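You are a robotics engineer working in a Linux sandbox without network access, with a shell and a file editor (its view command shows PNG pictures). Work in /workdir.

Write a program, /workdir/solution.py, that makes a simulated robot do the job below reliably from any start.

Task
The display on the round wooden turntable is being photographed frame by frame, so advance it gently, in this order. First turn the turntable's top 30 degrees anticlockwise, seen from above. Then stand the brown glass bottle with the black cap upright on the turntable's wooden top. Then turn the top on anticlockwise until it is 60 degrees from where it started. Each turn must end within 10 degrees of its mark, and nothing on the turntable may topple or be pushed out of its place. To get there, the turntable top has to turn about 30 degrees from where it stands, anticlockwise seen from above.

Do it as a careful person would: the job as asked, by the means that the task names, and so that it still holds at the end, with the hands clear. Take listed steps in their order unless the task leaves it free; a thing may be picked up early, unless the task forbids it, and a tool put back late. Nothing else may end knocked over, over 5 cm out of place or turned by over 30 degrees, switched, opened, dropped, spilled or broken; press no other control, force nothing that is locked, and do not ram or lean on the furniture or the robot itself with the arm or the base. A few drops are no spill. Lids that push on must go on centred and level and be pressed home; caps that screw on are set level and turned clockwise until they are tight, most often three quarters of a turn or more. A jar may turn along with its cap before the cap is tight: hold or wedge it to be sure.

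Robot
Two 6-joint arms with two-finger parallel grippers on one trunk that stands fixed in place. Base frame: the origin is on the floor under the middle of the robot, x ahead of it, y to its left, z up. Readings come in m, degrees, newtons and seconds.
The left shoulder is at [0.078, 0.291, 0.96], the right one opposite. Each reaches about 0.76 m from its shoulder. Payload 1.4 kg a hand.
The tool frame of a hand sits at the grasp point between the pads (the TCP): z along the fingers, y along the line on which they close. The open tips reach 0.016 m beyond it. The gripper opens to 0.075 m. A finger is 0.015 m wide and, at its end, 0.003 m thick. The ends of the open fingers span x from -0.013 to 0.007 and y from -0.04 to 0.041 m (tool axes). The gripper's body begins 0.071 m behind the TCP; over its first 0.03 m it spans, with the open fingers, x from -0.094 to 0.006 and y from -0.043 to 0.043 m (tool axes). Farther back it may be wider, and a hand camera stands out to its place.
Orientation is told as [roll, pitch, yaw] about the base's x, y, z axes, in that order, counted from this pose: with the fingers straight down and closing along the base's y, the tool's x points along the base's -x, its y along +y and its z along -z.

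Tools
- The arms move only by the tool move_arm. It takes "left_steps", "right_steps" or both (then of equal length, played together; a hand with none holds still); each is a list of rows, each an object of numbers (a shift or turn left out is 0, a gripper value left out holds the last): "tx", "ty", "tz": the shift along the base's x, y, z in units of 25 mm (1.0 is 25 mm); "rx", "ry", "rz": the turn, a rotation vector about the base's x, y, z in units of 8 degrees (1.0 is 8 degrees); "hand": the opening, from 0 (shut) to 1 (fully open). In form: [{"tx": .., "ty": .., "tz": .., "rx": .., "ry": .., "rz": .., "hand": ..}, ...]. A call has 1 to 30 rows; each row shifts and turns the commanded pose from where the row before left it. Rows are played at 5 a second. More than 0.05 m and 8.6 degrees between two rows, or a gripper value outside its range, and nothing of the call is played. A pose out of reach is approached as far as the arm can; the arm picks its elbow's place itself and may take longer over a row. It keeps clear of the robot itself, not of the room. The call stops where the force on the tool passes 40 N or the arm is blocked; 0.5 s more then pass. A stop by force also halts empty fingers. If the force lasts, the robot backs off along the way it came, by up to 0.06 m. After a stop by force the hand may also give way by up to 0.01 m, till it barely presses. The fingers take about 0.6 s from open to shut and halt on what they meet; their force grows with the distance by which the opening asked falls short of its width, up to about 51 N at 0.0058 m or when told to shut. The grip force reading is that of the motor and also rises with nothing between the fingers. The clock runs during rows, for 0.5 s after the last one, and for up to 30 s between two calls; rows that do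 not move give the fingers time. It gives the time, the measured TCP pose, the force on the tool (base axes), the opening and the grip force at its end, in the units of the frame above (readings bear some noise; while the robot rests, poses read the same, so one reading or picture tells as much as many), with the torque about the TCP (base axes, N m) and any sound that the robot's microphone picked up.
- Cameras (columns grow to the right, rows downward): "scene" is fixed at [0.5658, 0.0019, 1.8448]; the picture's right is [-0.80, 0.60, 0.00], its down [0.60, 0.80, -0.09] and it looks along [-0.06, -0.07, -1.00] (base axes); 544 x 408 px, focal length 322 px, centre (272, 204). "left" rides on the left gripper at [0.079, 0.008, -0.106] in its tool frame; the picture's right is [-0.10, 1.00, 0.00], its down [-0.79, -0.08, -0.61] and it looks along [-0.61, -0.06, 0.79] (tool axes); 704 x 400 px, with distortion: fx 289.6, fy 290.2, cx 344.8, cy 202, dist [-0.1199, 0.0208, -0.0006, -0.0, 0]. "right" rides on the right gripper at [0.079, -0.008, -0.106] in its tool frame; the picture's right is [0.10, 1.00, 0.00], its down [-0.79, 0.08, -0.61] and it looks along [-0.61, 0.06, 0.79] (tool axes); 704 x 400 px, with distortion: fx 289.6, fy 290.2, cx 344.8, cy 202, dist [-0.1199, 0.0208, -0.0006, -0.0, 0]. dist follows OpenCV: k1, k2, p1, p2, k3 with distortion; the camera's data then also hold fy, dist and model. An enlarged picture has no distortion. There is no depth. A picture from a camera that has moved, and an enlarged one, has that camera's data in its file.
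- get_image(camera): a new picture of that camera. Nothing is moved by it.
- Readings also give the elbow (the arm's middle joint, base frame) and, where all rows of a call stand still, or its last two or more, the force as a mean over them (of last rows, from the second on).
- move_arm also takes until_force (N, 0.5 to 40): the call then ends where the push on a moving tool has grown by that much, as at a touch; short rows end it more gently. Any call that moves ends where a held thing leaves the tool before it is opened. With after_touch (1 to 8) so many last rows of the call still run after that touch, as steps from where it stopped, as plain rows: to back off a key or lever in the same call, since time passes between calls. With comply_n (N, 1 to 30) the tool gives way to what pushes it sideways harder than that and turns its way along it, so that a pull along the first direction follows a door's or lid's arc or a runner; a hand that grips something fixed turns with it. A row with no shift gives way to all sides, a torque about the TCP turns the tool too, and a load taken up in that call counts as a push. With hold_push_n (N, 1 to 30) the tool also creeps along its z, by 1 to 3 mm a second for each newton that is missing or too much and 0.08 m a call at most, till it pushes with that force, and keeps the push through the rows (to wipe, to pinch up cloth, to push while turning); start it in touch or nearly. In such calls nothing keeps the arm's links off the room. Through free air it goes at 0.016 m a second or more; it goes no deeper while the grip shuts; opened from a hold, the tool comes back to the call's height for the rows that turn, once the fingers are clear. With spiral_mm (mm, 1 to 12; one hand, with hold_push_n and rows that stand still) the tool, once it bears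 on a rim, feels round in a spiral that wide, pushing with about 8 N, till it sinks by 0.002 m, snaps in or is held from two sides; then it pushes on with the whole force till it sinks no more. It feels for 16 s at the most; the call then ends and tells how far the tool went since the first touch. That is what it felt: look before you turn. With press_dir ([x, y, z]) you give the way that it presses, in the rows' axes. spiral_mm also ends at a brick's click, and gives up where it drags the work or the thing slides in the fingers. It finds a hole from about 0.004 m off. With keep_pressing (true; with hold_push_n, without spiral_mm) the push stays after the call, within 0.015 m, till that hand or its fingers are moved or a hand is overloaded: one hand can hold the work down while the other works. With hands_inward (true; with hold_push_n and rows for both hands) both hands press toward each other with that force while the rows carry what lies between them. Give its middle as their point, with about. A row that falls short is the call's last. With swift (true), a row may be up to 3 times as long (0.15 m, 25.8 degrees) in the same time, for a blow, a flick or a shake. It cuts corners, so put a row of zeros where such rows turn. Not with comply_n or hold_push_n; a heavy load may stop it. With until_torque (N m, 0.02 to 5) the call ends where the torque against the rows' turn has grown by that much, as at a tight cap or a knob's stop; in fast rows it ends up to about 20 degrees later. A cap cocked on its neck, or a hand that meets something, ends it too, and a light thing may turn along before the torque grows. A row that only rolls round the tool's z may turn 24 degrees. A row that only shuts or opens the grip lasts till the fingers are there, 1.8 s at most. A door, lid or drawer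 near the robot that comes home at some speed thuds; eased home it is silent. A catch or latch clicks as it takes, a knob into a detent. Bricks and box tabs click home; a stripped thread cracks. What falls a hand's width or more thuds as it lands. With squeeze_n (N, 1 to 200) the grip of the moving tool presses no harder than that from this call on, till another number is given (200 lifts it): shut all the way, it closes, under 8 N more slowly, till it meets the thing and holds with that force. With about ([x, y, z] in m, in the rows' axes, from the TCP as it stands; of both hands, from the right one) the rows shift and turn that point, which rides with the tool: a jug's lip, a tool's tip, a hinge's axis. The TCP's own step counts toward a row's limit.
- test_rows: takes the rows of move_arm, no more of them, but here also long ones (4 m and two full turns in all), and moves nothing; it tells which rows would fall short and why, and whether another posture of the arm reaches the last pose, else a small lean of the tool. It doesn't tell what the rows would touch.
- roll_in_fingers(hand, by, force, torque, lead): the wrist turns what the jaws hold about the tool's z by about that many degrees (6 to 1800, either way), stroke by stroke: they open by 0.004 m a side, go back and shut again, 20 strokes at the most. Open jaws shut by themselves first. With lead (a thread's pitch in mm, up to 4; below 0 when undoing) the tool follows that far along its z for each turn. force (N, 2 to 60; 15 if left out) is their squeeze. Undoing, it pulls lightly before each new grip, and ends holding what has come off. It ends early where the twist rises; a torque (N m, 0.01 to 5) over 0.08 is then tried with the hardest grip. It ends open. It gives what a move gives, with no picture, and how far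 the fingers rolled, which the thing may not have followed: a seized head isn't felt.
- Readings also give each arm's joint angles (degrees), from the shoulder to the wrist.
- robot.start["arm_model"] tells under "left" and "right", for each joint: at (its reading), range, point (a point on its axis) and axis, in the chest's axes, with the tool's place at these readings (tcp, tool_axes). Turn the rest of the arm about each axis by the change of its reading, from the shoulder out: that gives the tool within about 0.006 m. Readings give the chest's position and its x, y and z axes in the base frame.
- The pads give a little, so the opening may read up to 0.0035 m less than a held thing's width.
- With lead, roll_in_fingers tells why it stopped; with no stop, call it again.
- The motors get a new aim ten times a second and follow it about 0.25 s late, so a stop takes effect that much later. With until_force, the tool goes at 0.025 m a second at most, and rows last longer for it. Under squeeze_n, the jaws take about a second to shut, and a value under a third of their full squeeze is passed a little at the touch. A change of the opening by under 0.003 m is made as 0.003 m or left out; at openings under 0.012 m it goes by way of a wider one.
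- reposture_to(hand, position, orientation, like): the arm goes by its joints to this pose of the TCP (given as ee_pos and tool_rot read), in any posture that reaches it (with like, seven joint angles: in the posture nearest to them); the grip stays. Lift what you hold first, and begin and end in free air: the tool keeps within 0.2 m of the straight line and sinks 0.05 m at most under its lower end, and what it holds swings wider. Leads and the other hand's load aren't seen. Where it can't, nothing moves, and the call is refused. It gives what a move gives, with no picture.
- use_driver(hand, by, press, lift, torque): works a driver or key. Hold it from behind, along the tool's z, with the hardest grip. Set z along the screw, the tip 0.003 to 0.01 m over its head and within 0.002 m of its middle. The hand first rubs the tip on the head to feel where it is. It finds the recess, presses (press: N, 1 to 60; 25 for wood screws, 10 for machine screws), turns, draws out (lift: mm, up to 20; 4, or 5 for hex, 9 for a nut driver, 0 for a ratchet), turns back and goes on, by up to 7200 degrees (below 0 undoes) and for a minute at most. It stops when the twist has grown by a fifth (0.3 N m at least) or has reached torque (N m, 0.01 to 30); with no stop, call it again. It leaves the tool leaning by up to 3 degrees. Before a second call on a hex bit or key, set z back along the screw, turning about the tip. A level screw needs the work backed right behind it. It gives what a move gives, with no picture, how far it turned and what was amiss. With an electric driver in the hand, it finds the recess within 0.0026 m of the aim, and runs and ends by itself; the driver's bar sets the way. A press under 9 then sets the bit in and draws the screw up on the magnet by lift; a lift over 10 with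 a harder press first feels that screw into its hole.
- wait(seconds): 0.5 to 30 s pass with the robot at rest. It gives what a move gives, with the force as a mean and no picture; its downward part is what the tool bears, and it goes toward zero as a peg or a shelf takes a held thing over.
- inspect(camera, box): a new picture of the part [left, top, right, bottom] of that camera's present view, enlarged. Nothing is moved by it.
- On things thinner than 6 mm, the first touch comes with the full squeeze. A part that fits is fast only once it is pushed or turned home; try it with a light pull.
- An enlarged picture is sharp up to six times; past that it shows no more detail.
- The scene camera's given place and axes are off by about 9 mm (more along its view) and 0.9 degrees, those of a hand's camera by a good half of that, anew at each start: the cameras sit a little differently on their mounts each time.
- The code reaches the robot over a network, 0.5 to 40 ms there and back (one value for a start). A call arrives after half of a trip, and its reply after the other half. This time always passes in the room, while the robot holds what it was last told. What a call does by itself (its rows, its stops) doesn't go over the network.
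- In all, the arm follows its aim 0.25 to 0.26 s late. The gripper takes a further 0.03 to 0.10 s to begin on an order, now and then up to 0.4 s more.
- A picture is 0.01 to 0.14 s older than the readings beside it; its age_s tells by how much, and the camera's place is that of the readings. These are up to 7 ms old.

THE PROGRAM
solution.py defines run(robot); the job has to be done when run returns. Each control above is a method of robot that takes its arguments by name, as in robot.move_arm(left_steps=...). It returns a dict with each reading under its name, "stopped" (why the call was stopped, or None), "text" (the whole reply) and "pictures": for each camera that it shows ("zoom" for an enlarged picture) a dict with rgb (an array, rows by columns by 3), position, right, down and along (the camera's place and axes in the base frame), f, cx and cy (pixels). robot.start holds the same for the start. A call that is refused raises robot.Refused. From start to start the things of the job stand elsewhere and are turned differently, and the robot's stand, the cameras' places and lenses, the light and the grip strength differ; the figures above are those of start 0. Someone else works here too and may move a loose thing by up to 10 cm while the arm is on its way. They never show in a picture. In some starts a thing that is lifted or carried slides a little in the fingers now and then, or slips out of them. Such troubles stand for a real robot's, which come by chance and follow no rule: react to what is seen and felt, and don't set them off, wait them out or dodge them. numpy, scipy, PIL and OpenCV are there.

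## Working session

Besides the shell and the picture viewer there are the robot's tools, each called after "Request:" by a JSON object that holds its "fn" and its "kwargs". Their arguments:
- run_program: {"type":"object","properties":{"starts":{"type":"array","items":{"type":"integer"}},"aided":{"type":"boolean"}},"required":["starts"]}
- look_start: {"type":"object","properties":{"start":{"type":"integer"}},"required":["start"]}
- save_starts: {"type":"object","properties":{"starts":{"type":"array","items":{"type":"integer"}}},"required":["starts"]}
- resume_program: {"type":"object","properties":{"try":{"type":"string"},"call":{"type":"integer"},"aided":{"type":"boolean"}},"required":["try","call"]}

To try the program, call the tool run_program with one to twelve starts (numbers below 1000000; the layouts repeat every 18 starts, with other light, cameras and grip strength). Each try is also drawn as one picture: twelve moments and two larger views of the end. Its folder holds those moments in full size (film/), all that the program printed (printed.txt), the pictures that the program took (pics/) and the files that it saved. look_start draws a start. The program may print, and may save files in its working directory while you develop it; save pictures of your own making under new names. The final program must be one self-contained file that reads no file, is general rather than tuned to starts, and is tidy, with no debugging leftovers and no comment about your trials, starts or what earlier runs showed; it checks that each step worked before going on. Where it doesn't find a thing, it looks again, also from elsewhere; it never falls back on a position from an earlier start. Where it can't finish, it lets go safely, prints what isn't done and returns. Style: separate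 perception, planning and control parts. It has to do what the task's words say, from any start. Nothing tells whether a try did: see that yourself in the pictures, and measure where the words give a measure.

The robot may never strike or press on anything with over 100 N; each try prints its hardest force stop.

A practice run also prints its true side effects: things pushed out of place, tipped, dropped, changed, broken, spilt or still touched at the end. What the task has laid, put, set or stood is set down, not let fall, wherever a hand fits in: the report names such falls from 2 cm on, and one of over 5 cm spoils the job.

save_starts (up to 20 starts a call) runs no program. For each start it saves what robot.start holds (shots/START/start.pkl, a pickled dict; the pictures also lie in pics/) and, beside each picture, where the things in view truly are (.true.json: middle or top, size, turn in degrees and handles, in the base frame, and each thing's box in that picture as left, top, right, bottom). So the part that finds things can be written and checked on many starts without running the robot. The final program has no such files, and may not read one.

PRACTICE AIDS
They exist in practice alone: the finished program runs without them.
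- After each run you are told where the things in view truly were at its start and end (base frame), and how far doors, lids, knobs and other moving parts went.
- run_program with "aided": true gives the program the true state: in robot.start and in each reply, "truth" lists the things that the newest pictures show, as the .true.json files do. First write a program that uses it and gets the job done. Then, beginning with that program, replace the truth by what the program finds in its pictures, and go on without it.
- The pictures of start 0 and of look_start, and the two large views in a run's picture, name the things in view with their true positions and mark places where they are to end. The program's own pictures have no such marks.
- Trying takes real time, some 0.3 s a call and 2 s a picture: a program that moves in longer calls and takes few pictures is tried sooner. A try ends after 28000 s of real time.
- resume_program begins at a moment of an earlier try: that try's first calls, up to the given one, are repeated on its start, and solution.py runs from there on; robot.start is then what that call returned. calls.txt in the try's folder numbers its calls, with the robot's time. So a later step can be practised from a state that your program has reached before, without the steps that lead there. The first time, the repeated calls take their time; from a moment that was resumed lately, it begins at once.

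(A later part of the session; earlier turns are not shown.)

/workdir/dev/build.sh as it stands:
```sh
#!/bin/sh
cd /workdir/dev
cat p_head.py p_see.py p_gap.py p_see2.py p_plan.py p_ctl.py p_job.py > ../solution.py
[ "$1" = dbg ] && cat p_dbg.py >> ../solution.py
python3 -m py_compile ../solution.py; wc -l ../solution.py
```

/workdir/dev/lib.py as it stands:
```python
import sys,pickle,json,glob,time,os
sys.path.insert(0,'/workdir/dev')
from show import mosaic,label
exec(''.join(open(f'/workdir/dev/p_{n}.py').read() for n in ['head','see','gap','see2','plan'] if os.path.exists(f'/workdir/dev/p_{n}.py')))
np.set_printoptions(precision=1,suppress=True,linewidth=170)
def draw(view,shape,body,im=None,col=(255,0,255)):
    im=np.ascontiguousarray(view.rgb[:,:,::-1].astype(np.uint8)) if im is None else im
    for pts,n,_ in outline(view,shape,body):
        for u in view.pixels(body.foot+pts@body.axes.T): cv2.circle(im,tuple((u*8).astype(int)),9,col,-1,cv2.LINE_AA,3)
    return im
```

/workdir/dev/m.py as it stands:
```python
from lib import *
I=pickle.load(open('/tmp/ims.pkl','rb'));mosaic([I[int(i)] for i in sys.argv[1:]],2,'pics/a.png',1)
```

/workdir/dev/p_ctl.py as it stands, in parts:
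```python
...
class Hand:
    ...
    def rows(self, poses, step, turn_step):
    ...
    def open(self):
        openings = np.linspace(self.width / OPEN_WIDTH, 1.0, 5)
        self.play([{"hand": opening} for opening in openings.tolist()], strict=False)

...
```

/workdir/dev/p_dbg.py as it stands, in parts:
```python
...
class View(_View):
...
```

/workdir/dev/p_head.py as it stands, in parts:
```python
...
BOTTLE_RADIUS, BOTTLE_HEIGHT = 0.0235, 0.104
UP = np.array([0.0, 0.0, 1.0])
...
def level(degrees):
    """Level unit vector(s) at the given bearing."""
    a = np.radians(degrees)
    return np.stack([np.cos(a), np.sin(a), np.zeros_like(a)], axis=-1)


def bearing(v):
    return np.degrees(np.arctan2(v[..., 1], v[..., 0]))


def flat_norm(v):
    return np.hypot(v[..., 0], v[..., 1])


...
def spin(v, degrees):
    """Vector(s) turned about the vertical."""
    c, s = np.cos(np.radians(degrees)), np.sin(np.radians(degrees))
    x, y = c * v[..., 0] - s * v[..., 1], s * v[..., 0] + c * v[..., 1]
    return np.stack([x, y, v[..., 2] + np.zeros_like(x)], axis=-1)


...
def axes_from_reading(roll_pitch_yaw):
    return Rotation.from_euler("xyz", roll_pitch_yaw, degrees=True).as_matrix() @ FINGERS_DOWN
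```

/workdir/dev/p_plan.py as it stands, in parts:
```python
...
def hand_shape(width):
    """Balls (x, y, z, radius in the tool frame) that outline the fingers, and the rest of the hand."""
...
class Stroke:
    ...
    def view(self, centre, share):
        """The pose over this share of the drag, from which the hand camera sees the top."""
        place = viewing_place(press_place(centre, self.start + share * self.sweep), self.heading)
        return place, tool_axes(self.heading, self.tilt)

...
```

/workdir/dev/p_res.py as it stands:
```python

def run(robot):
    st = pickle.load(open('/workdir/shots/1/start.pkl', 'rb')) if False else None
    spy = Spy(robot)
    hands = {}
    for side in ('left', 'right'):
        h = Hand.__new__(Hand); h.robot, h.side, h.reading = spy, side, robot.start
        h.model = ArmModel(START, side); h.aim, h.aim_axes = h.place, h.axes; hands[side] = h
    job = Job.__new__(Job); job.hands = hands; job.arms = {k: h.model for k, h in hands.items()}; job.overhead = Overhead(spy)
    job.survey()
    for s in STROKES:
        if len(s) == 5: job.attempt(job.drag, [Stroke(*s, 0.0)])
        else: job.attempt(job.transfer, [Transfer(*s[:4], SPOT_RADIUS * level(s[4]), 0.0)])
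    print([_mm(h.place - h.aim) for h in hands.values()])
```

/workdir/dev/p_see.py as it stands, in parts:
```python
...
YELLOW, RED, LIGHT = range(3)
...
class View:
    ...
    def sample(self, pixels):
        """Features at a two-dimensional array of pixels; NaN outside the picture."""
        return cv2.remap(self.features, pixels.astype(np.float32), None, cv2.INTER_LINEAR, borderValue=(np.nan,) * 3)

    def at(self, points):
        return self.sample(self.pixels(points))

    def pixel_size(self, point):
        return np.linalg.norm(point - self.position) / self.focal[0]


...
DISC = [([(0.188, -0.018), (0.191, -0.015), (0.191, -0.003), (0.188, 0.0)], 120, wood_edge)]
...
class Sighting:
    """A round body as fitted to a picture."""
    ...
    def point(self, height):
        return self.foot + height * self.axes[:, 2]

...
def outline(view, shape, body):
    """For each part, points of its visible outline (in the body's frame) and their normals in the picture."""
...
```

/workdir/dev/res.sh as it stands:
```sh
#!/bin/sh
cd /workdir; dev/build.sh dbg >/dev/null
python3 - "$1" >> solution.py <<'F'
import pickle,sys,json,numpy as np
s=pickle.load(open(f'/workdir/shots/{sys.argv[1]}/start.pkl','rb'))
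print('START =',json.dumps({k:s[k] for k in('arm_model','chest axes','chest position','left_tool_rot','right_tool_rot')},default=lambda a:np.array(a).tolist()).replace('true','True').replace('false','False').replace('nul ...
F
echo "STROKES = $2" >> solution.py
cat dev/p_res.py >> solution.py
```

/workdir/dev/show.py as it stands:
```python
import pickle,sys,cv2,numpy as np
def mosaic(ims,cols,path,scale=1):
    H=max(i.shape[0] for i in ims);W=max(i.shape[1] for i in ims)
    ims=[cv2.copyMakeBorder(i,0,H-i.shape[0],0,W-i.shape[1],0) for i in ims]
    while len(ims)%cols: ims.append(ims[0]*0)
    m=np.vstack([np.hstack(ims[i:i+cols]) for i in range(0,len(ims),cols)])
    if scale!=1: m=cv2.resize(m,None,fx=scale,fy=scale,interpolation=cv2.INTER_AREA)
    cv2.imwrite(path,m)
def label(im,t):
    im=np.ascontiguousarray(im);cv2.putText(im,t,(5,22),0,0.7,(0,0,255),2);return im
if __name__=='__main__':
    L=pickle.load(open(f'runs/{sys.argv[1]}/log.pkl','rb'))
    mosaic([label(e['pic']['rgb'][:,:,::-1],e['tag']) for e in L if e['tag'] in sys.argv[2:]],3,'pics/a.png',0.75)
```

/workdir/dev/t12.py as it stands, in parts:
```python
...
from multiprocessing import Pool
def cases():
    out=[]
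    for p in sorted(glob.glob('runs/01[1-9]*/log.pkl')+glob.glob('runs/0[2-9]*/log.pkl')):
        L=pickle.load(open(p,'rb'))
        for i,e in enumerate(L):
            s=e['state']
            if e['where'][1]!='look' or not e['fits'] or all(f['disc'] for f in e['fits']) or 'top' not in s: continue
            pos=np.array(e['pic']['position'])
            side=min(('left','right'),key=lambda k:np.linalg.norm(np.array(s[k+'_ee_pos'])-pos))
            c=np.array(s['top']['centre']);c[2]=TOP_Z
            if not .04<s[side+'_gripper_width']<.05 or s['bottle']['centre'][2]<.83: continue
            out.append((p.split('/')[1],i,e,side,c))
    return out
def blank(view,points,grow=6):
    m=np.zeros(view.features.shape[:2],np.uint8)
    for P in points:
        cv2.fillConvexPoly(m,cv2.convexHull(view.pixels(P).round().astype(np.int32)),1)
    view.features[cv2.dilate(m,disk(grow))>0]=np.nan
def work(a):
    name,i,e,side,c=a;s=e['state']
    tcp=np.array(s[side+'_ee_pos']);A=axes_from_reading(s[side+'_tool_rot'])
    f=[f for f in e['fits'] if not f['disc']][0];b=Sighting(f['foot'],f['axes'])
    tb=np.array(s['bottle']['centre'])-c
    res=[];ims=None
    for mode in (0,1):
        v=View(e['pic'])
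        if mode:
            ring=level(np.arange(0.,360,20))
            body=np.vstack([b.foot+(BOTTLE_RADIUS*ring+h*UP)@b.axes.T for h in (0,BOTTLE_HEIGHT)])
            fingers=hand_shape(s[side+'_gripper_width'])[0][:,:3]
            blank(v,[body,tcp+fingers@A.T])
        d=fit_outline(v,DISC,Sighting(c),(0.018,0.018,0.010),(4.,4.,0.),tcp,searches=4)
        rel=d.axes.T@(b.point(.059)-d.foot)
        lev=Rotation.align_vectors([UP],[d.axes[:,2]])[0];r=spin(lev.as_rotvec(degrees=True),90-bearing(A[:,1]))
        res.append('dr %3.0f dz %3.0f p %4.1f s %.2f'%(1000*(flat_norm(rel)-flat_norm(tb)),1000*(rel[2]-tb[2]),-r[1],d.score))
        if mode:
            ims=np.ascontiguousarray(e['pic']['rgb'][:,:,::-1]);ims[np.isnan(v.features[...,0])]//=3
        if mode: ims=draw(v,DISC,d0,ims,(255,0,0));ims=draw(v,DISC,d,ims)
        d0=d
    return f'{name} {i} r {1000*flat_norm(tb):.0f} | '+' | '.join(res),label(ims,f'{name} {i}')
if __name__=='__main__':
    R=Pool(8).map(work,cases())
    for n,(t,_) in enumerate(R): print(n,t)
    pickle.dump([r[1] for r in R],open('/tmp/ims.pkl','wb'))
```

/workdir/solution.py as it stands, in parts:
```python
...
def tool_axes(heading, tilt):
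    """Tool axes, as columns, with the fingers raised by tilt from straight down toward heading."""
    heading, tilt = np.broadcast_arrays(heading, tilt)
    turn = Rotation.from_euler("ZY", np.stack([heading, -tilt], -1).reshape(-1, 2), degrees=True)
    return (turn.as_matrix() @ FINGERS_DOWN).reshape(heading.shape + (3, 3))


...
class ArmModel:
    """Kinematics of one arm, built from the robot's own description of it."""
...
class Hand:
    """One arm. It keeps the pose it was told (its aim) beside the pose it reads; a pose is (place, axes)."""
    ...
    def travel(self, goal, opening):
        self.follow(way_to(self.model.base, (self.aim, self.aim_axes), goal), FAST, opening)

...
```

View /workdir/pics/a.png

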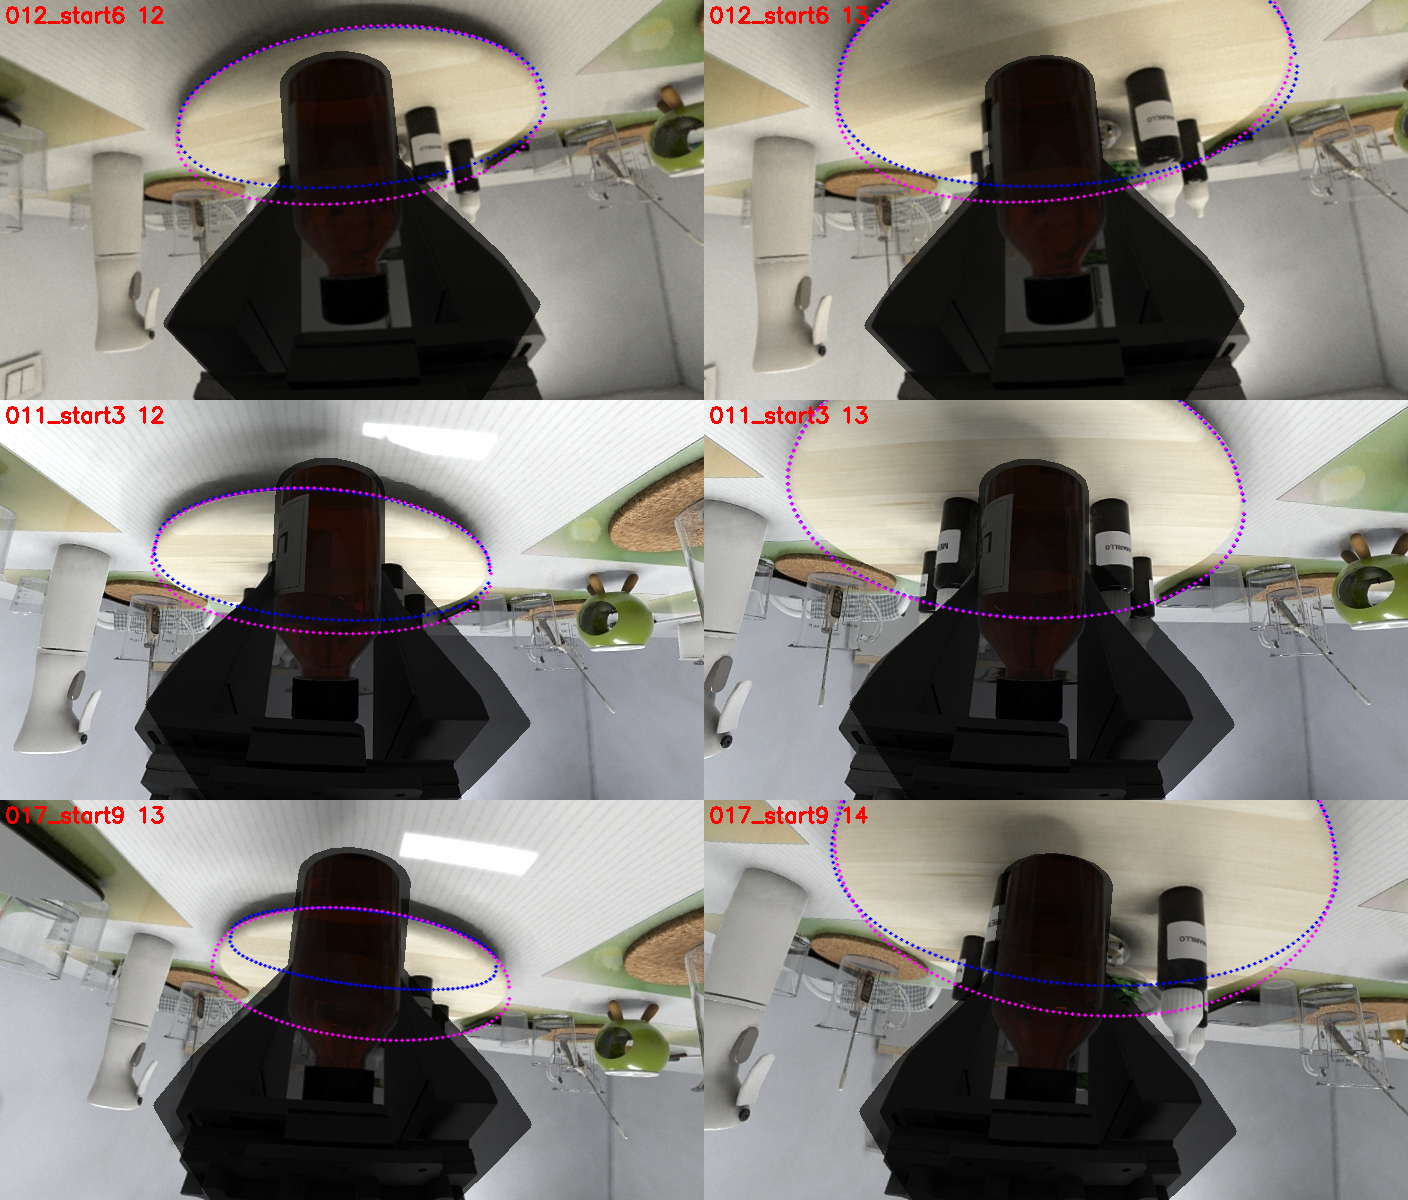

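```bash
cd /workdir; cat > dev/t13.py <<'F'
from lib import *
from multiprocessing import Pool
from t12 import cases, blank
def fit2(view, shape, guess, shift, turn=(0.0, 0.0, 0.0), pivot=None, searches=1, N=18, mix=.75, fine=0.0, hidden=0.0, prior=0.004):
    spread = np.r_[shift, np.radians(turn)]
    pivot = guess.foot if pivot is None else pivot
    random = np.random.default_rng(0)
    girth = shape[0][0][1][0] / view.pixel_size(guess.foot)
    widest = np.clip(max(shift) / view.pixel_size(guess.foot), 2.0, np.clip(0.45 * girth, 2.0, 20.0))
    def bodies(offsets):
        turns = Rotation.from_rotvec(offsets[:, 3:] * spread[3:]).as_matrix()
        return pivot + offsets[:, :3] * spread[:3] + turns @ (guess.foot - pivot), turns @ guess.axes
    def scores(offsets, around, reach):
        feet, axes = bodies(offsets)
        edges = []
        for points, normals, edge in outline(view, shape, around):
            pixels = view.pixels(feet[:, None] + points @ axes.transpose(0, 2, 1))
            edges.append(edge(view.sample(pixels - reach * normals), view.sample(pixels + reach * normals)))
        return np.nan_to_num(np.hstack(edges),nan=hidden).mean(1)
    def search():
        mean, scatter, body = np.zeros(6), np.eye(6), guess
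        for number, reach in enumerate(np.geomspace(widest, 1.5, N)):
            offsets = random.multivariate_normal(mean, scatter, 500 if number else 2500)
            merit = (1-fine)*scores(offsets, body, reach) + (fine*scores(offsets, body, max(1.5,reach/3)) if fine else 0) - prior * (offsets ** 2).sum(1)
            elite = offsets[np.argsort(merit)[-50:]]
            scatter = mix * ((elite-mean).T@(elite-mean)/50 if CMA else np.cov(elite.T)) + (1-mix) * scatter + 1e-9 * np.eye(6)
            mean = elite.mean(0)
            body = Sighting(*(part[0] for part in bodies(mean[None])))
        return replace(body, score=float(scores(mean[None], body, 2.0)[0]))
    return max((search() for _ in range(searches)), key=lambda body: body.score)
CMA=False
def work(a):
    global CMA
    name,i,e,side,c=a;s=e['state']
    tcp=np.array(s[side+'_ee_pos']);A=axes_from_reading(s[side+'_tool_rot'])
    f=[f for f in e['fits'] if not f['disc']][0];b=Sighting(f['foot'],f['axes'])
    tb=np.array(s['bottle']['centre'])-c
    res=[];v=View(e['pic'])
    ring=level(np.arange(0.,360,20))
    body=np.vstack([b.foot+(BOTTLE_RADIUS*ring+h*UP)@b.axes.T for h in (0,BOTTLE_HEIGHT)])
    fingers=hand_shape(s[side+'_gripper_width'])[0][:,:3]
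    blank(v,[body,tcp+fingers@A.T])
    ims=np.ascontiguousarray(e['pic']['rgb'][:,:,::-1]);ims[np.isnan(v.features[...,0])]//=3
    for CMA,kw in MODES:
        d=fit2(v,DISC,Sighting(c),(0.018,0.018,0.010),(4.,4.,0.),tcp,**{'searches':3,**kw})
        rel=d.axes.T@(b.point(.059)-d.foot)
        lev=Rotation.align_vectors([UP],[d.axes[:,2]])[0];r=spin(lev.as_rotvec(degrees=True),90-bearing(A[:,1]))
        res.append((1000*(flat_norm(rel)-flat_norm(tb)),1000*(rel[2]-tb[2]),-r[1],100*d.score))
    return f'{name} {i} r {1000*flat_norm(tb):.0f}',res,label(draw(v,DISC,d,ims),f'{name} {i}')
MODES=[(False,{}),(True,{}),(True,dict(fine=.5)),(True,dict(fine=.5,hidden=.5)),(True,dict(fine=.5,N=30,hidden=.5))]
if __name__=='__main__':
    R=Pool(2).map(work,cases())
    for n,(t,r,_) in enumerate(R): print(n,t.ljust(22),' | '.join('%3.0f %2.0f %5.1f %2.0f'%x for x in r))
    X=np.array([r[1] for r in R]);print(X.mean(0),X.std(0))
    pickle.dump([r[2] for r in R],open('/tmp/ims.pkl','wb'))
F
time OMP_NUM_THREADS=1 python3 dev/t13.py
```

```text
0 011_start0 12 r 225    -11  7  -0.7 50 | -11  8  -0.9 49 | -11  8  -0.9 49 | -11  8  -0.9 66 | -12  7  -1.3 66
1 011_start0 13 r 149    -13 -2  -2.8 31 | -15  1  -4.1 37 | -14  0  -4.0 36 | -16  2  -4.9 51 | -16  2  -4.9 51
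2 011_start3 12 r 234    -17  9  -0.9 45 | -17 10  -1.7 44 | -18  9  -1.5 46 | -18  9  -1.5 67 | -18  9  -1.2 67
3 011_start3 13 r 152    -17  5  -2.8 35 | -20  8  -4.2 41 | -20  8  -4.2 41 | -18  8  -3.3 57 | -20  8  -4.2 57
4 012_start1 13 r 208     -7  5  -3.2 48 |  -7  4  -3.1 48 |  -7  4  -3.0 47 |  -7  4  -3.1 69 |  -7  4  -3.0 70
5 012_start1 14 r 157     -5  3  -2.2 59 |  -6  3  -2.9 61 |  -7  4  -3.0 60 |  -7  4  -3.0 73 |  -6  4  -3.0 73
6 012_start4 12 r 220     -6  3   1.5 45 |  -3  6   2.0 49 |  -4  6   2.1 50 | -12  6  -1.5 63 | -12  7  -1.6 63
7 012_start4 13 r 151     -4  5   0.9 39 |  -5  4   0.8 40 |  -4  2   1.6 41 |  -4  3   1.3 54 |  -4  2   1.3 54
8 012_start6 12 r 212    -17 11  -4.6 54 | -17 10  -4.3 58 | -20  7  -4.2 58 | -20  7  -4.2 67 | -19  7  -3.8 66
9 012_start6 13 r 157    -17  7  -4.8 36 | -19  8  -5.8 39 | -19  8  -5.8 39 | -19  8  -6.0 54 | -19  8  -6.0 54
10 012_start7 13 r 217     -7  5   0.9 67 |  -7  6   0.8 67 |  -7  6   0.8 67 |  -7  6   0.8 79 |  -7  6   0.8 79
11 012_start7 14 r 163     -4  1   2.6 43 |  -7  4   1.5 50 |  -6  3   1.8 50 |  -7  4   1.4 65 |  -7  4   1.4 65
12 012_start8 12 r 228    -12  6  -1.7 44 | -12  6  -1.7 44 | -11  6  -1.7 44 | -11  6  -1.7 61 | -11  7  -2.2 61
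13 012_start8 13 r 157     -9 -0  -1.9 37 | -11  4  -3.7 41 | -12  4  -3.8 41 | -12  4  -4.0 55 | -12  4  -4.2 55
14 014_start1 13 r 192      7 -5  -6.0 39 |   1 -1  -3.5 56 |  -0 -0  -2.9 55 |  -0 -0  -2.8 73 |  -0 -0  -2.8 73
15 014_start1 14 r 145      1  6  -5.5 41 |   4  3  -6.6 42 |   1  6  -6.1 42 |   6  0  -6.2 62 |   1  5  -5.3 61
16 017_start1 14 r 225     -4  8  -1.9 84 |  -5 15  -4.7 94 |  -3  6  -4.2 93 |  -3  6  -4.2 94 |  -4  7  -4.1 94
17 017_start1 15 r 153      2  4  -5.0 43 |   1  5  -5.0 48 |   3  2  -4.4 49 |   1  5  -5.3 67 |   0  7  -5.9 67
18 017_start10 13 r 239    -8 10  -0.5 39 |  -8 10  -0.4 39 |  -9  8  -0.7 39 | -12  9  -1.8 60 | -12  9  -1.7 60
19 017_start10 14 r 149    -9  1  -1.4 34 | -10  3  -2.4 36 |  -9  8  -2.8 41 | -12 11  -4.2 55 | -12 11  -4.2 55
20 017_start11 13 r 268   -18  7  -1.8 37 | -18 10  -2.6 39 | -20  8  -2.2 39 | -19  9  -2.5 61 | -19  8  -2.3 61
21 017_start11 14 r 161   -10  2  -2.6 36 | -11  4  -3.2 40 | -10  1  -2.6 39 | -12  6  -4.5 56 | -13  5  -4.5 55
22 017_start12 15 r 273   -10  9  -2.5 38 | -13  7  -2.6 39 | -13  8  -2.7 39 | -13  9  -2.8 64 | -12  9  -2.8 64
23 017_start12 16 r 130   -12  4  -4.0 33 | -10  5  -2.7 41 |  -9  5  -2.3 43 |  -9  5  -2.3 57 |  -9  5  -2.3 58
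24 017_start13 15 r 257   -16 11  -4.9 42 | -15 13  -5.3 43 | -15 12  -5.1 43 | -14 13  -5.2 64 | -14 13  -5.4 64
25 017_start13 16 r 157   -16  6  -7.5 38 | -18  7  -8.2 40 | -18  7  -8.3 39 | -19  9  -8.7 55 | -18  8  -8.3 54
26 017_start9 13 r 282    -26 12  -9.2 42 | -27 13  -9.4 42 | -21 13  -7.8 42 | -27 14  -9.9 66 | -27 14  -9.9 66
27 017_start9 14 r 133    -26 14 -13.2 36 | -26 15 -11.7 39 | -26 16 -11.8 39 | -75 47   6.2 21 | -77 46   6.4 21
[[-10.4   5.4  -3.1  43.4]
 [-11.1   6.8  -3.4  46.6]
 [-11.    6.3  -3.2  46.8]
 [-13.5   7.9  -3.   62. ]
 [-13.8   8.1  -3.   61.9]] [[ 7.4  4.3  3.3 11.1]
 [ 7.4  4.   3.1 11.8]
 [ 7.2  3.7  3.  11.5]
 [13.8  8.3  3.1 11.8]
 [13.8  7.9  3.1 11.9]]
real	0m57.367s
user	1m36.945s
sys	0m3.111s
```

```bash
cd /workdir; cat > dev/t14.py <<'F'
from lib import *
from t12 import cases
C=cases();I=pickle.load(open('/tmp/ims.pkl','rb'));rows=[]
for n in map(int,sys.argv[1:]):
    v=View(C[n][2]['pic']);y=np.clip(v.features[...,0]*600+60,0,255).astype(np.uint8)
    a=I[n][:260,80:660];b=cv2.cvtColor(y[:260,80:660],cv2.COLOR_GRAY2BGR);m=(a[...,1]<80)&(a[...,0]>200)&(a[...,2]>200);b[m]=(255,0,255)
    rows.append(cv2.resize(np.hstack([C[n][2]['pic']['rgb'][:260,80:660,::-1],b]),None,fx=1.4,fy=1.4))
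cv2.imwrite('pics/a.png',np.vstack(rows))
F
python3 dev/t14.py 9 3 26
```

```text
(no output)
```

View /workdir/pics/a.png

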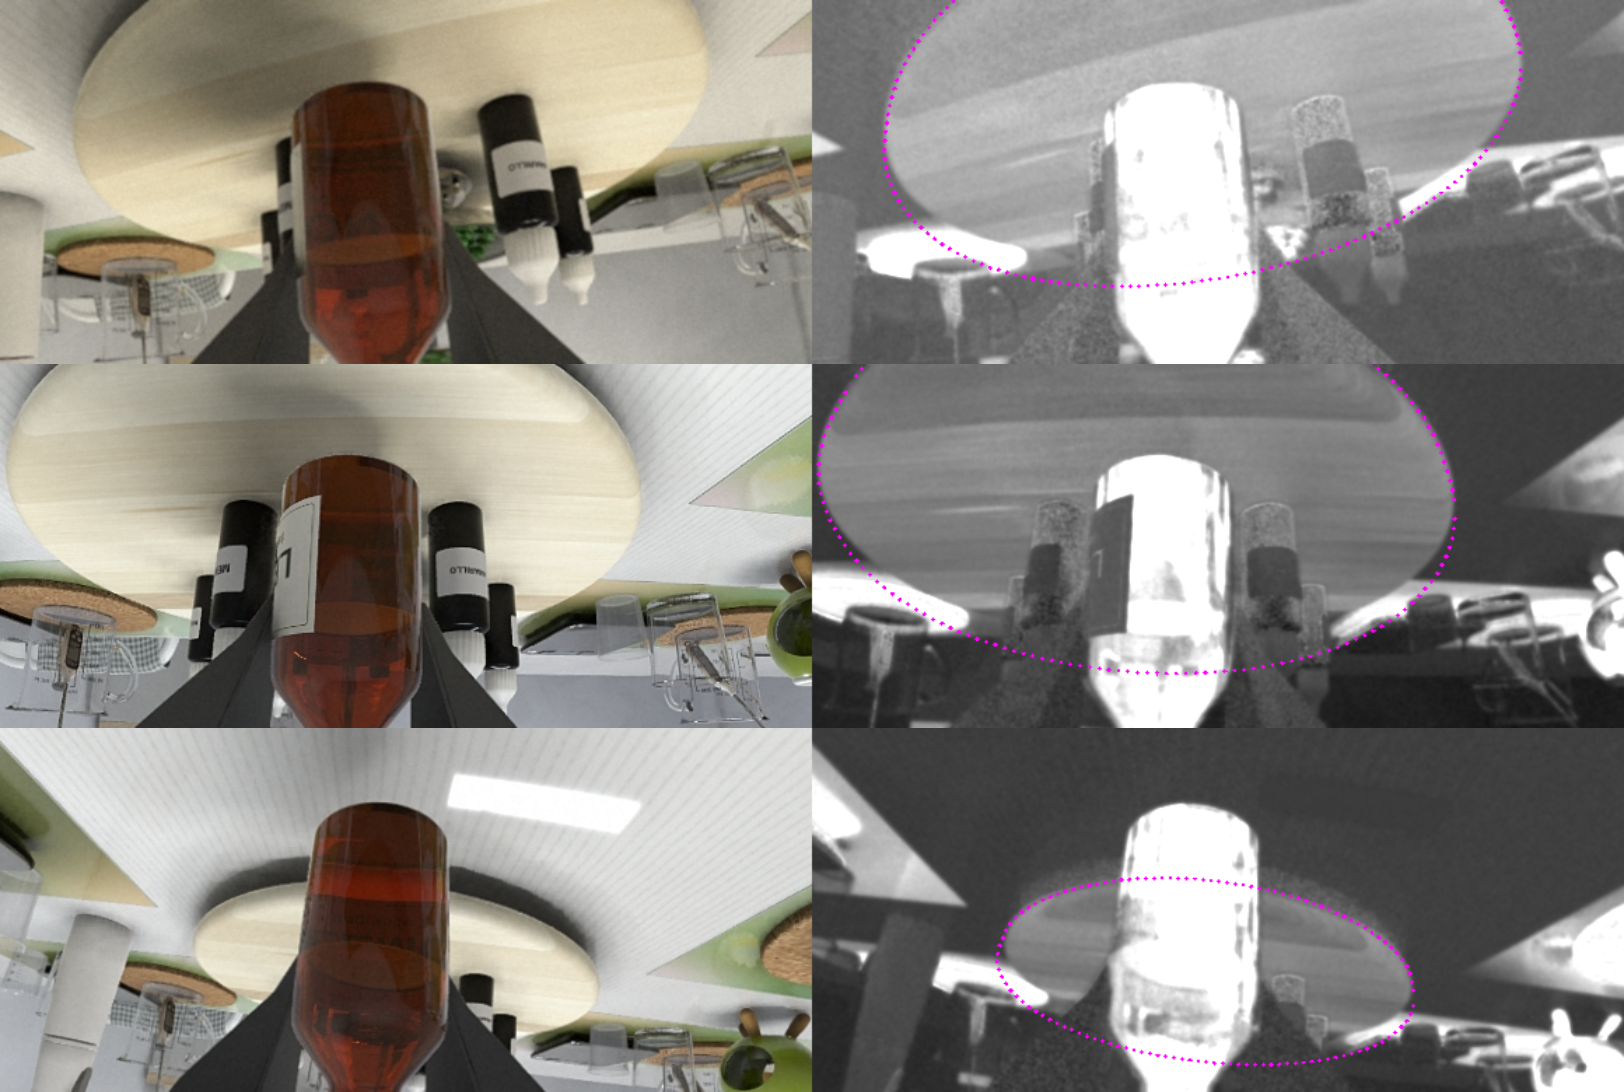

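```bash
cd /workdir; python3 - <<'F'
s=open('dev/t13.py').read()
s=s.replace("    for CMA,kw in MODES:\n","""    F0=v.features.copy()
    seen=v.at(c+np.array([.12,.14,.16])[:,None,None]*level(np.arange(0.,360,2)));ok=seen[...,LIGHT]>np.nanpercentile(seen[...,LIGHT],35)
    wood=np.median(seen[ok],axis=0)
    for CMA,(m,k,kr),kw in MODES:
        v.features=F0.copy();v.features[...,YELLOW]-=k*np.maximum(F0[...,YELLOW]-wood[YELLOW]-m,0)+kr*np.maximum(np.abs(F0[...,RED]-wood[RED])-.015,0)
""")
s=s.replace("r {1000*flat_norm(tb):.0f}'","r {1000*flat_norm(tb):.0f} {wood[0]:.2f}'")
import re
s=re.sub(r"MODES=.*","MODES=[(False,(.07,2,2),{}),(True,(.07,2,2),{}),(True,(.1,2,0),{}),(True,(.05,3,3),{}),(True,(.07,2,2),dict(hidden=.4))]",s)
open('dev/t13.py','w').write(s)
F
time OMP_NUM_THREADS=1 python3 dev/t13.py
```

```text
0 011_start0 12 r 225 0.11 -12  8  -1.2 58 | -12  7  -1.0 58 | -12  7  -1.0 52 | -12  7  -0.8 60 | -12  7  -0.8 72
1 011_start0 13 r 149 0.11  -7  4  -0.4 48 |  -8  6  -0.9 58 |  -8  6  -0.9 49 |  -8  6  -0.8 62 |  -9  6  -1.1 68
2 011_start3 12 r 234 0.10  -9  7   2.7 57 |  -9  7   2.6 57 | -16  8  -0.7 44 |  -9  7   2.8 58 | -10  7   2.8 74
3 011_start3 13 r 152 0.11  -7  4   4.3 54 |  -8  5   3.4 59 | -13  3   0.8 45 |  -8  5   3.7 65 |  -8  6   3.3 70
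4 012_start1 13 r 208 0.06  -8  6  -4.2 54 |  -8  5  -4.0 56 |  -9  5  -4.4 53 |  -8  5  -4.1 57 |  -8  5  -4.0 73
5 012_start1 14 r 157 0.05  -7  3  -4.0 66 |  -8  4  -4.1 68 | -10  5  -5.9 62 |  -8  4  -4.3 71 |  -8  4  -4.1 78
6 012_start4 12 r 220 0.21  -4  6   2.0 57 |  -5  5   2.1 59 |  -6  4   2.0 51 |  -4  6   2.0 61 |  -4  5   2.1 71
7 012_start4 13 r 151 0.21  -2  2   2.8 55 |  -3  5   1.8 57 |  -4  5   1.3 47 |  -3  5   2.1 62 |  -3  5   1.8 69
8 012_start6 12 r 212 0.18  -9  9   0.0 67 | -10  8   0.4 69 | -10  8  -0.0 64 | -10  8   0.5 73 | -10  8   0.3 76
9 012_start6 13 r 157 0.18  -7  3   2.0 45 | -10  8  -0.3 54 | -11  1  -0.3 43 |  -9  8  -0.1 59 |  -8  6   0.7 63
10 012_start7 13 r 217 0.17  -7  6   0.6 71 |  -8  6   0.4 71 |  -8  6   0.4 70 |  -7  6   0.8 72 |  -8  6   0.4 80
11 012_start7 14 r 163 0.18  -5  2   1.7 46 |  -7  4   0.8 54 |  -8  5   0.2 50 |  -7  3   1.4 54 |  -7  5   0.8 65
12 012_start8 12 r 228 0.06  -8  5   0.1 51 |  -7  4   0.4 53 |  -7  5   0.3 49 |  -6  6   0.1 56 |  -7  5   0.3 67
13 012_start8 13 r 157 0.07  -5  5  -0.5 44 |  -4  6   0.2 58 |  -4  6   0.1 50 |  -3  5   0.8 57 |  -4  6   0.4 68
14 014_start1 13 r 192 0.06   7 -6  -5.7 39 |   1 -1  -3.3 55 |   1 -1  -3.5 56 |   1  0  -3.8 55 |   1 -1  -3.2 69
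15 014_start1 14 r 145 0.06   1  5  -5.8 39 |   3  4  -6.7 43 |   4  3  -6.6 42 |   1  6  -6.0 43 |   6  2  -6.9 59
16 017_start1 14 r 225 0.06  -5  8  -1.2 86 |  -5 15  -5.1 94 |  -4 11  -4.6 93 |  -4 16  -6.5 94 |  -4  6  -4.2 94
17 017_start1 15 r 153 0.06   3  5  -6.7 42 |   2  5  -5.5 49 |   1  5  -5.0 48 |  -1  8  -5.6 49 |   3  2  -5.0 64
18 017_start10 13 r 239 0.07  -3  7   2.0 50 |  -3  7   2.1 50 |  -5  5   2.0 45 |  -6  5   1.7 52 |  -5  6   1.5 68
19 017_start10 14 r 149 0.07  -2  3   2.2 51 |  -4  7   1.3 58 |  -4  7   1.0 50 |  -3  5   1.9 62 |  -4  7   1.3 70
20 017_start11 13 r 268 0.16 -11  6   0.6 40 |  -8  6   1.1 45 |  -7 10  -0.1 38 |  -9  6   1.3 47 |  -7  8   0.7 60
21 017_start11 14 r 161 0.17  -3  4   1.2 52 |  -5  6   0.3 57 |  -5  7  -0.0 51 |  -5  7   0.3 61 |  -5  7   0.0 68
22 017_start12 15 r 273 0.16 -12  7  -2.4 44 | -13  8  -2.4 44 | -12  8  -2.3 41 | -13  8  -2.5 45 | -13  8  -2.6 63
23 017_start12 16 r 130 0.17  -8  3  -1.9 49 | -10  5  -2.7 55 | -10  5  -2.8 46 | -10  5  -2.6 59 | -10  5  -2.7 66
24 017_start13 15 r 257 0.13  -9  5  -0.9 45 |  -9  7  -1.3 51 |  -8  8  -1.6 47 |  -9  7  -1.3 52 |  -9  7  -1.3 68
25 017_start13 16 r 157 0.14  -2  1   1.3 42 |  -5  6  -1.1 57 |  -6  7  -1.7 48 |  -5  6  -0.9 61 |  -6  6  -1.2 66
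26 017_start9 13 r 282 0.10 -15  6  -4.1 50 | -15  6  -4.3 49 | -14  9  -4.8 45 | -14  7  -4.0 52 | -15  7  -4.4 69
27 017_start9 14 r 133 0.11 -16 11  -7.0 57 | -16 11  -7.0 57 | -18 13  -8.0 49 | -16 11  -6.7 63 | -16 11  -6.8 66
[[-6.1  4.8 -0.8 52.1]
 [-6.9  6.2 -1.2 57. ]
 [-7.7  6.2 -1.6 51.1]
 [-6.9  6.3 -1.1 59.3]
 [-6.7  5.7 -1.1 69.5]] [[ 5.   3.   3.1 10.5]
 [ 4.5  2.6  2.8  9.7]
 [ 4.9  2.8  2.7 10.5]
 [ 4.1  2.7  3.   9.9]
 [ 4.8  2.2  2.8  6.7]]
real	0m29.438s
user	0m49.056s
sys	0m2.301s
```

```bash
cd /workdir; sed -i "s/or s\['bottle'\]\['centre'\]\[2\]<.83: continue/or not LO<s['bottle']['centre'][2]<HI: continue/; s/^def cases():/LO,HI=map(float,os.environ.get('Z','.83,2').split(','))\ndef cases():/" dev/t12.py
sed -i "s/^MODES=.*/MODES=[(True,(.05,3,3),{}),(True,(.05,3,3),dict(prior=.01))]/" dev/t13.py
Z=.797,.83 OMP_NUM_THREADS=1 python3 dev/t13.py; python3 dev/m.py 0 3 10 11
```

```text
0 011_start0 14 r 147 0.11 -10  8  -0.7 62 | -10  7  -0.8 63
1 011_start3 14 r 153 0.10  -6  6   3.7 64 |  -6  6   3.6 64
2 012_start1 15 r 151 0.06  -7  3  -3.7 70 |  -7  3  -3.7 70
3 012_start4 14 r 148 0.21  -4  6   2.0 58 |  -4  6   1.9 58
4 012_start6 14 r 154 0.18  -6  8  -0.0 50 |  -6  8  -0.0 49
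5 012_start7 15 r 163 0.18  -6  8   0.6 74 |  -6  8   0.6 74
6 012_start8 14 r 155 0.06  -3  6   0.5 60 |  -3  6   0.5 60
7 014_start1 15 r 146 0.06   5  0  -5.4 38 |   7 -4  -4.1 39
8 017_start1 12 r 224 0.06  -2 13  -7.5 77 |  -2  5  -4.8 74
9 017_start10 11 r 237 0.06  -5  5   2.2 47 |  -5  6   2.1 47
10 017_start11 11 r 265 0.14 -19 24  -2.3 30 | -27 15  -0.5 31
11 017_start12 13 r 271 0.15  -9  9  -1.4 36 |  -7 13  -2.3 37
12 017_start13 13 r 254 0.12  -9  7  -0.9 43 |  -9  6  -0.8 42
13 017_start9 11 r 279 0.11 -14  6  -4.1 49 | -14  6  -4.2 49
[[-6.7  7.8 -1.2 54.2]
 [-7.   6.5 -0.9 54. ]] [[ 5.3  5.3  3.  14. ]
 [ 7.2  4.2  2.5 13.6]]
```

```bash
cd /workdir; cat > dev/t15.py <<'F'
from lib import *
for p in sorted(glob.glob('runs/01[1-9]*/log.pkl')+glob.glob('runs/0[2-9]*/log.pkl')):
    if len(sys.argv)>1 and sys.argv[1] not in p: continue
    L=pickle.load(open(p,'rb'));o=[]
    for i,e in enumerate(L):
        s=e['state']
        if e['where'][1]!='look' or not e['fits'] or all(f['disc'] for f in e['fits']) or 'top' not in s: continue
        pos=np.array(e['pic']['position'])
        side=min(('left','right'),key=lambda k:np.linalg.norm(np.array(s[k+'_ee_pos'])-pos))
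        if not .04<s[side+'_gripper_width']<.05: continue
        f=[f for f in e['fits'] if not f['disc']][0];b=Sighting(f['foot'],f['axes'])
        t=np.array(s['bottle']['centre']);c=np.array(s['top']['centre'])
        o.append('r%3.0f z%3.0f %s'%(1000*flat_norm(t-c),1000*(t[2]-.826),str(((b.point(.05)-t)*1000).round().astype(int).tolist()).replace(' ','')))
    print(p.split('/')[1],' | '.join(o))
F
python3 dev/t15.py
```

```text
011_start0 r278 z-36 [-3,6,0] | r225 z 21 [-2,4,0] | r149 z 30 [-3,3,-2] | r147 z  0 [-2,4,-2]
011_start3 r234 z-36 [7,-16,-6] | r234 z 15 [4,-18,-5] | r152 z 27 [4,-15,-5] | r153 z  0 [2,-16,-7]
012_start1 r264 z-36 [-6,-7,1] | r208 z 21 [2,-10,5] | r157 z 21 [2,-13,4] | r151 z  1 [1,-11,2]
012_start4 r330 z-36 [-3,-1,-6] | r220 z 28 [-3,0,-7] | r151 z 30 [-3,0,-8] | r148 z  0 [-4,0,-8]
012_start6 r318 z-36 [-10,3,2] | r212 z 29 [-11,-3,3] | r157 z 30 [-7,0,3] | r154 z  1 [-11,-1,1]
012_start7 r236 z-36 [4,12,4] | r217 z 35 [0,7,-2] | r163 z 36 [2,12,0] | r163 z  1 [0,9,1]
012_start8 r267 z-36 [6,3,1] | r228 z 21 [7,3,0] | r157 z 30 [7,2,0] | r155 z  0 [6,2,0]
012_start9 r371 z-36 [-5,17,12]
014_start1 r263 z-36 [-1,-13,-6] | r192 z 30 [-17,-19,-6] | r145 z 30 [-13,-16,-5] | r146 z  1 [-14,-18,-6]
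017_start1 r263 z-36 [-1,-13,-6] | r224 z-15 [-18,-19,-5] | r225 z 18 [-17,-18,-5] | r153 z 23 [-15,-16,-5]
017_start10 r335 z-36 [-2,-6,-2] | r237 z-10 [-2,-5,-1] | r239 z 18 [-2,-5,-1] | r149 z 27 [-3,-3,-1]
017_start11 r284 z-36 [2,4,0] | r265 z -4 [4,1,-3] | r268 z 20 [7,1,-2] | r161 z 29 [7,-3,-2]
017_start12 r340 z-35 [10,17,9] | r271 z -7 [15,6,7] | r273 z 20 [14,5,8] | r130 z 24 [16,4,7]
017_start13 r354 z-36 [1,3,2] | r254 z -8 [-1,1,4] | r257 z 18 [0,1,5] | r157 z 37 [0,4,5]
017_start9 r371 z-36 [-6,18,11] | r279 z  2 [2,8,6] | r282 z 25 [3,7,9] | r133 z 24 [26,16,31]
```

```bash
cd /workdir; dev/res.sh 9 "[]"; cat >> solution.py <<'F'

def run(robot):
    s = robot.start
    print({k: v for k, v in s.items() if k.startswith('right_')})
    h = Hand.__new__(Hand); h.robot, h.side, h.reading = robot, 'left', s
    h.model = ArmModel(START, 'left'); h.aim, h.aim_axes = h.place, h.axes; h.aim_known = True
    h.travel((np.array([0.56, 0.22, 0.95]), tool_axes(-65.0, 45.0)), 1.0)
    r = robot.get_image(camera='left'); print({k: v for k, v in r.items() if k.startswith('right_f')})
    robot.inspect(camera='left', box=[200, 120, 520, 302])
    robot.inspect(camera='scene', box=[170, 200, 380, 358])
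F
```

```text
(no output)
```

Request:
{"fn": "resume_program", "kwargs": {"try": "017_start9", "call": 52}}

```text
start 9: the program crashed; ended at 86 s after 1 calls; force stops 1, the hardest at 40 N; side effects: oil lemon is still touched; picture: runs/018_start9/film.png
truly, at the start (base frame, m): turntable top middle [0.762, -0.069, 0.767], turned to 155.0 degrees (shut 0.0, open 360.0); lemon fragrance bottle middle [0.421, 0.082, 0.79], turned 146.0 degrees; wooden turntable top [0.762, -0.069, 0.776], turned -25.0 degrees; fragrance bottle cap middle [0.421, 0.082, 0.836], turned 146.0 degrees; probe cover middle [0.509, 0.349, 0.942], turned 170.0 degrees; glass measuring jug middle [0.518, 0.263, 0.811], turned -14.0 degrees; number two thermometer middle [0.528, 0.287, 0.852], turned 170.0 degrees; number four scale tare button middle [0.439, -0.373, 0.761], slid to -0.0 (shut 0.0, open 0.001); number two cork trivet middle [0.546, 0.271, 0.745], turned -80.0 degrees; number two scale power button middle [0.428, 0.419, 0.761], slid to -0.0 (shut 0.0, open 0.001); dropper cap middle [0.664, -0.06, 0.855], turned -67.0 degrees; dye bottle middle [0.664, -0.06, 0.82], turned -67.0 degrees; number four scale power button middle [0.439, -0.438, 0.761], slid to -0.0 (shut 0.0, open 0.001); laminated work mat middle [0.542, 0.37, 0.74], turned -90.0 degrees; number four scale middle [0.507, -0.405, 0.75], turned -90.0 degrees; number two scale tare button middle [0.43, 0.484, 0.761], slid to -0.0 (shut 0.0, open 0.001)
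truly, at the end (base frame, m): turntable top middle [0.762, -0.069, 0.767], turned to 182.2 degrees (shut 0.0, open 360.0); lemon fragrance bottle middle [0.621, -0.081, 0.827], turned 105.0 degrees; fragrance bottle cap middle [0.623, -0.078, 0.873], turned 105.0 degrees; dye bottle middle [0.67, -0.106, 0.82], turned -40.0 degrees; dropper cap middle [0.67, -0.106, 0.855], turned -40.0 degrees; dye bottle middle [0.668, -0.002, 0.82], turned -103.0 degrees; dropper cap middle [0.668, -0.002, 0.855], turned -103.0 degrees; tiered stand middle [0.765, -0.056, 0.883], turned -4.0 degrees; dye bottle middle [0.766, -0.158, 0.82], turned -12.0 degrees; dropper cap middle [0.766, -0.158, 0.855], turned -12.0 degrees; dye bottle middle [0.771, 0.052, 0.82], turned 177.0 degrees; dropper cap middle [0.771, 0.052, 0.855], turned 177.0 degrees; dye bottle middle [0.856, -0.125, 0.82], turned 50.0 degrees; dropper cap middle [0.856, -0.125, 0.855], turned 50.0 degrees; dye bottle middle [0.862, -0.022, 0.82], turned 102.0 degrees; dropper cap middle [0.862, -0.022, 0.855], turned 102.0 degrees
truly, parts that move: turntable top turns from 0 (shut) to 360 (open) degrees: 155 at the start, 155 to 182.5 on the way, 182.2 at the end; number four scale tare button slides from 0 (shut) to 1 (open) mm: -0 at the start, -0 to -0 on the way, -0 at the end; number two scale power button slides from 0 (shut) to 1 (open) mm: -0 at the start, -0 to -0 on the way, -0 at the end; number four scale power button slides from 0 (shut) to 1 (open) mm: -0 at the start, -0 to -0 on the way, -0 at the end; number two scale tare button slides from 0 (shut) to 1 (open) mm: -0 at the start, -0 to -0 on the way, -0 at the end; spray trigger turns from 0 (shut) to 22 (open) degrees: -0 at the start,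 -0 to -0 on the way, -0 at the end
{'right_ee_pos': [0.6552, -0.0596, 0.8848], 'right_tool_rot': [0.6, -45.4, -7.0], 'right_ft_force': [-9.2, -4.0, -1.6], 'right_ft_torque': [0.06, -0.17, -0.05], 'right_gripper_width': 0.0439, 'right_grasp_force': 56.4, 'right_joint angles': [26.2, 70.9, 0.0, 23.2, 45.4, 112.4, 24.6], 'right_elbow': [0.3018, -0.1809, 1.0471]}
Traceback (most recent call last):
  File "solution.py", line 1153, in run
    h.travel((np.array([0.56, 0.22, 0.95]), tool_axes(-65.0, 45.0)), 1.0)
    ~~~~~~~~^^^^^^^^^^^^^^^^^^^^^^^^^^^^^^^^^^^^^^^^^^^^^^^^^^^^^^^^^^^^^
  File "solution.py", line 848, in travel
    self.follow(way_to(self.model.base, (self.aim, self.aim_axes), goal), FAST, opening)
    ~~~~~~~~~~~^^^^^^^^^^^^^^^^^^^^^^^^^^^^^^^^^^^^^^^^^^^^^^^^^^^^^^^^^^^^^^^^^^^^^^^^^
  File "solution.py", line 828, in follow
    self.play(rows, strict)
    ~~~~~~~~~^^^^^^^^^^^^^^
  File "solution.py", line 821, in play
    raise Trouble(f"the {self.side} arm was stopped: {self.reading['stopped'] or 'out of reach'}")
<run_path>.Trouble: the left arm was stopped: stopped in row 3 (right hand): the force on the tool passed its limit at 40 N (the readings are from after the stop); the commanded pose is now the measured one
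```

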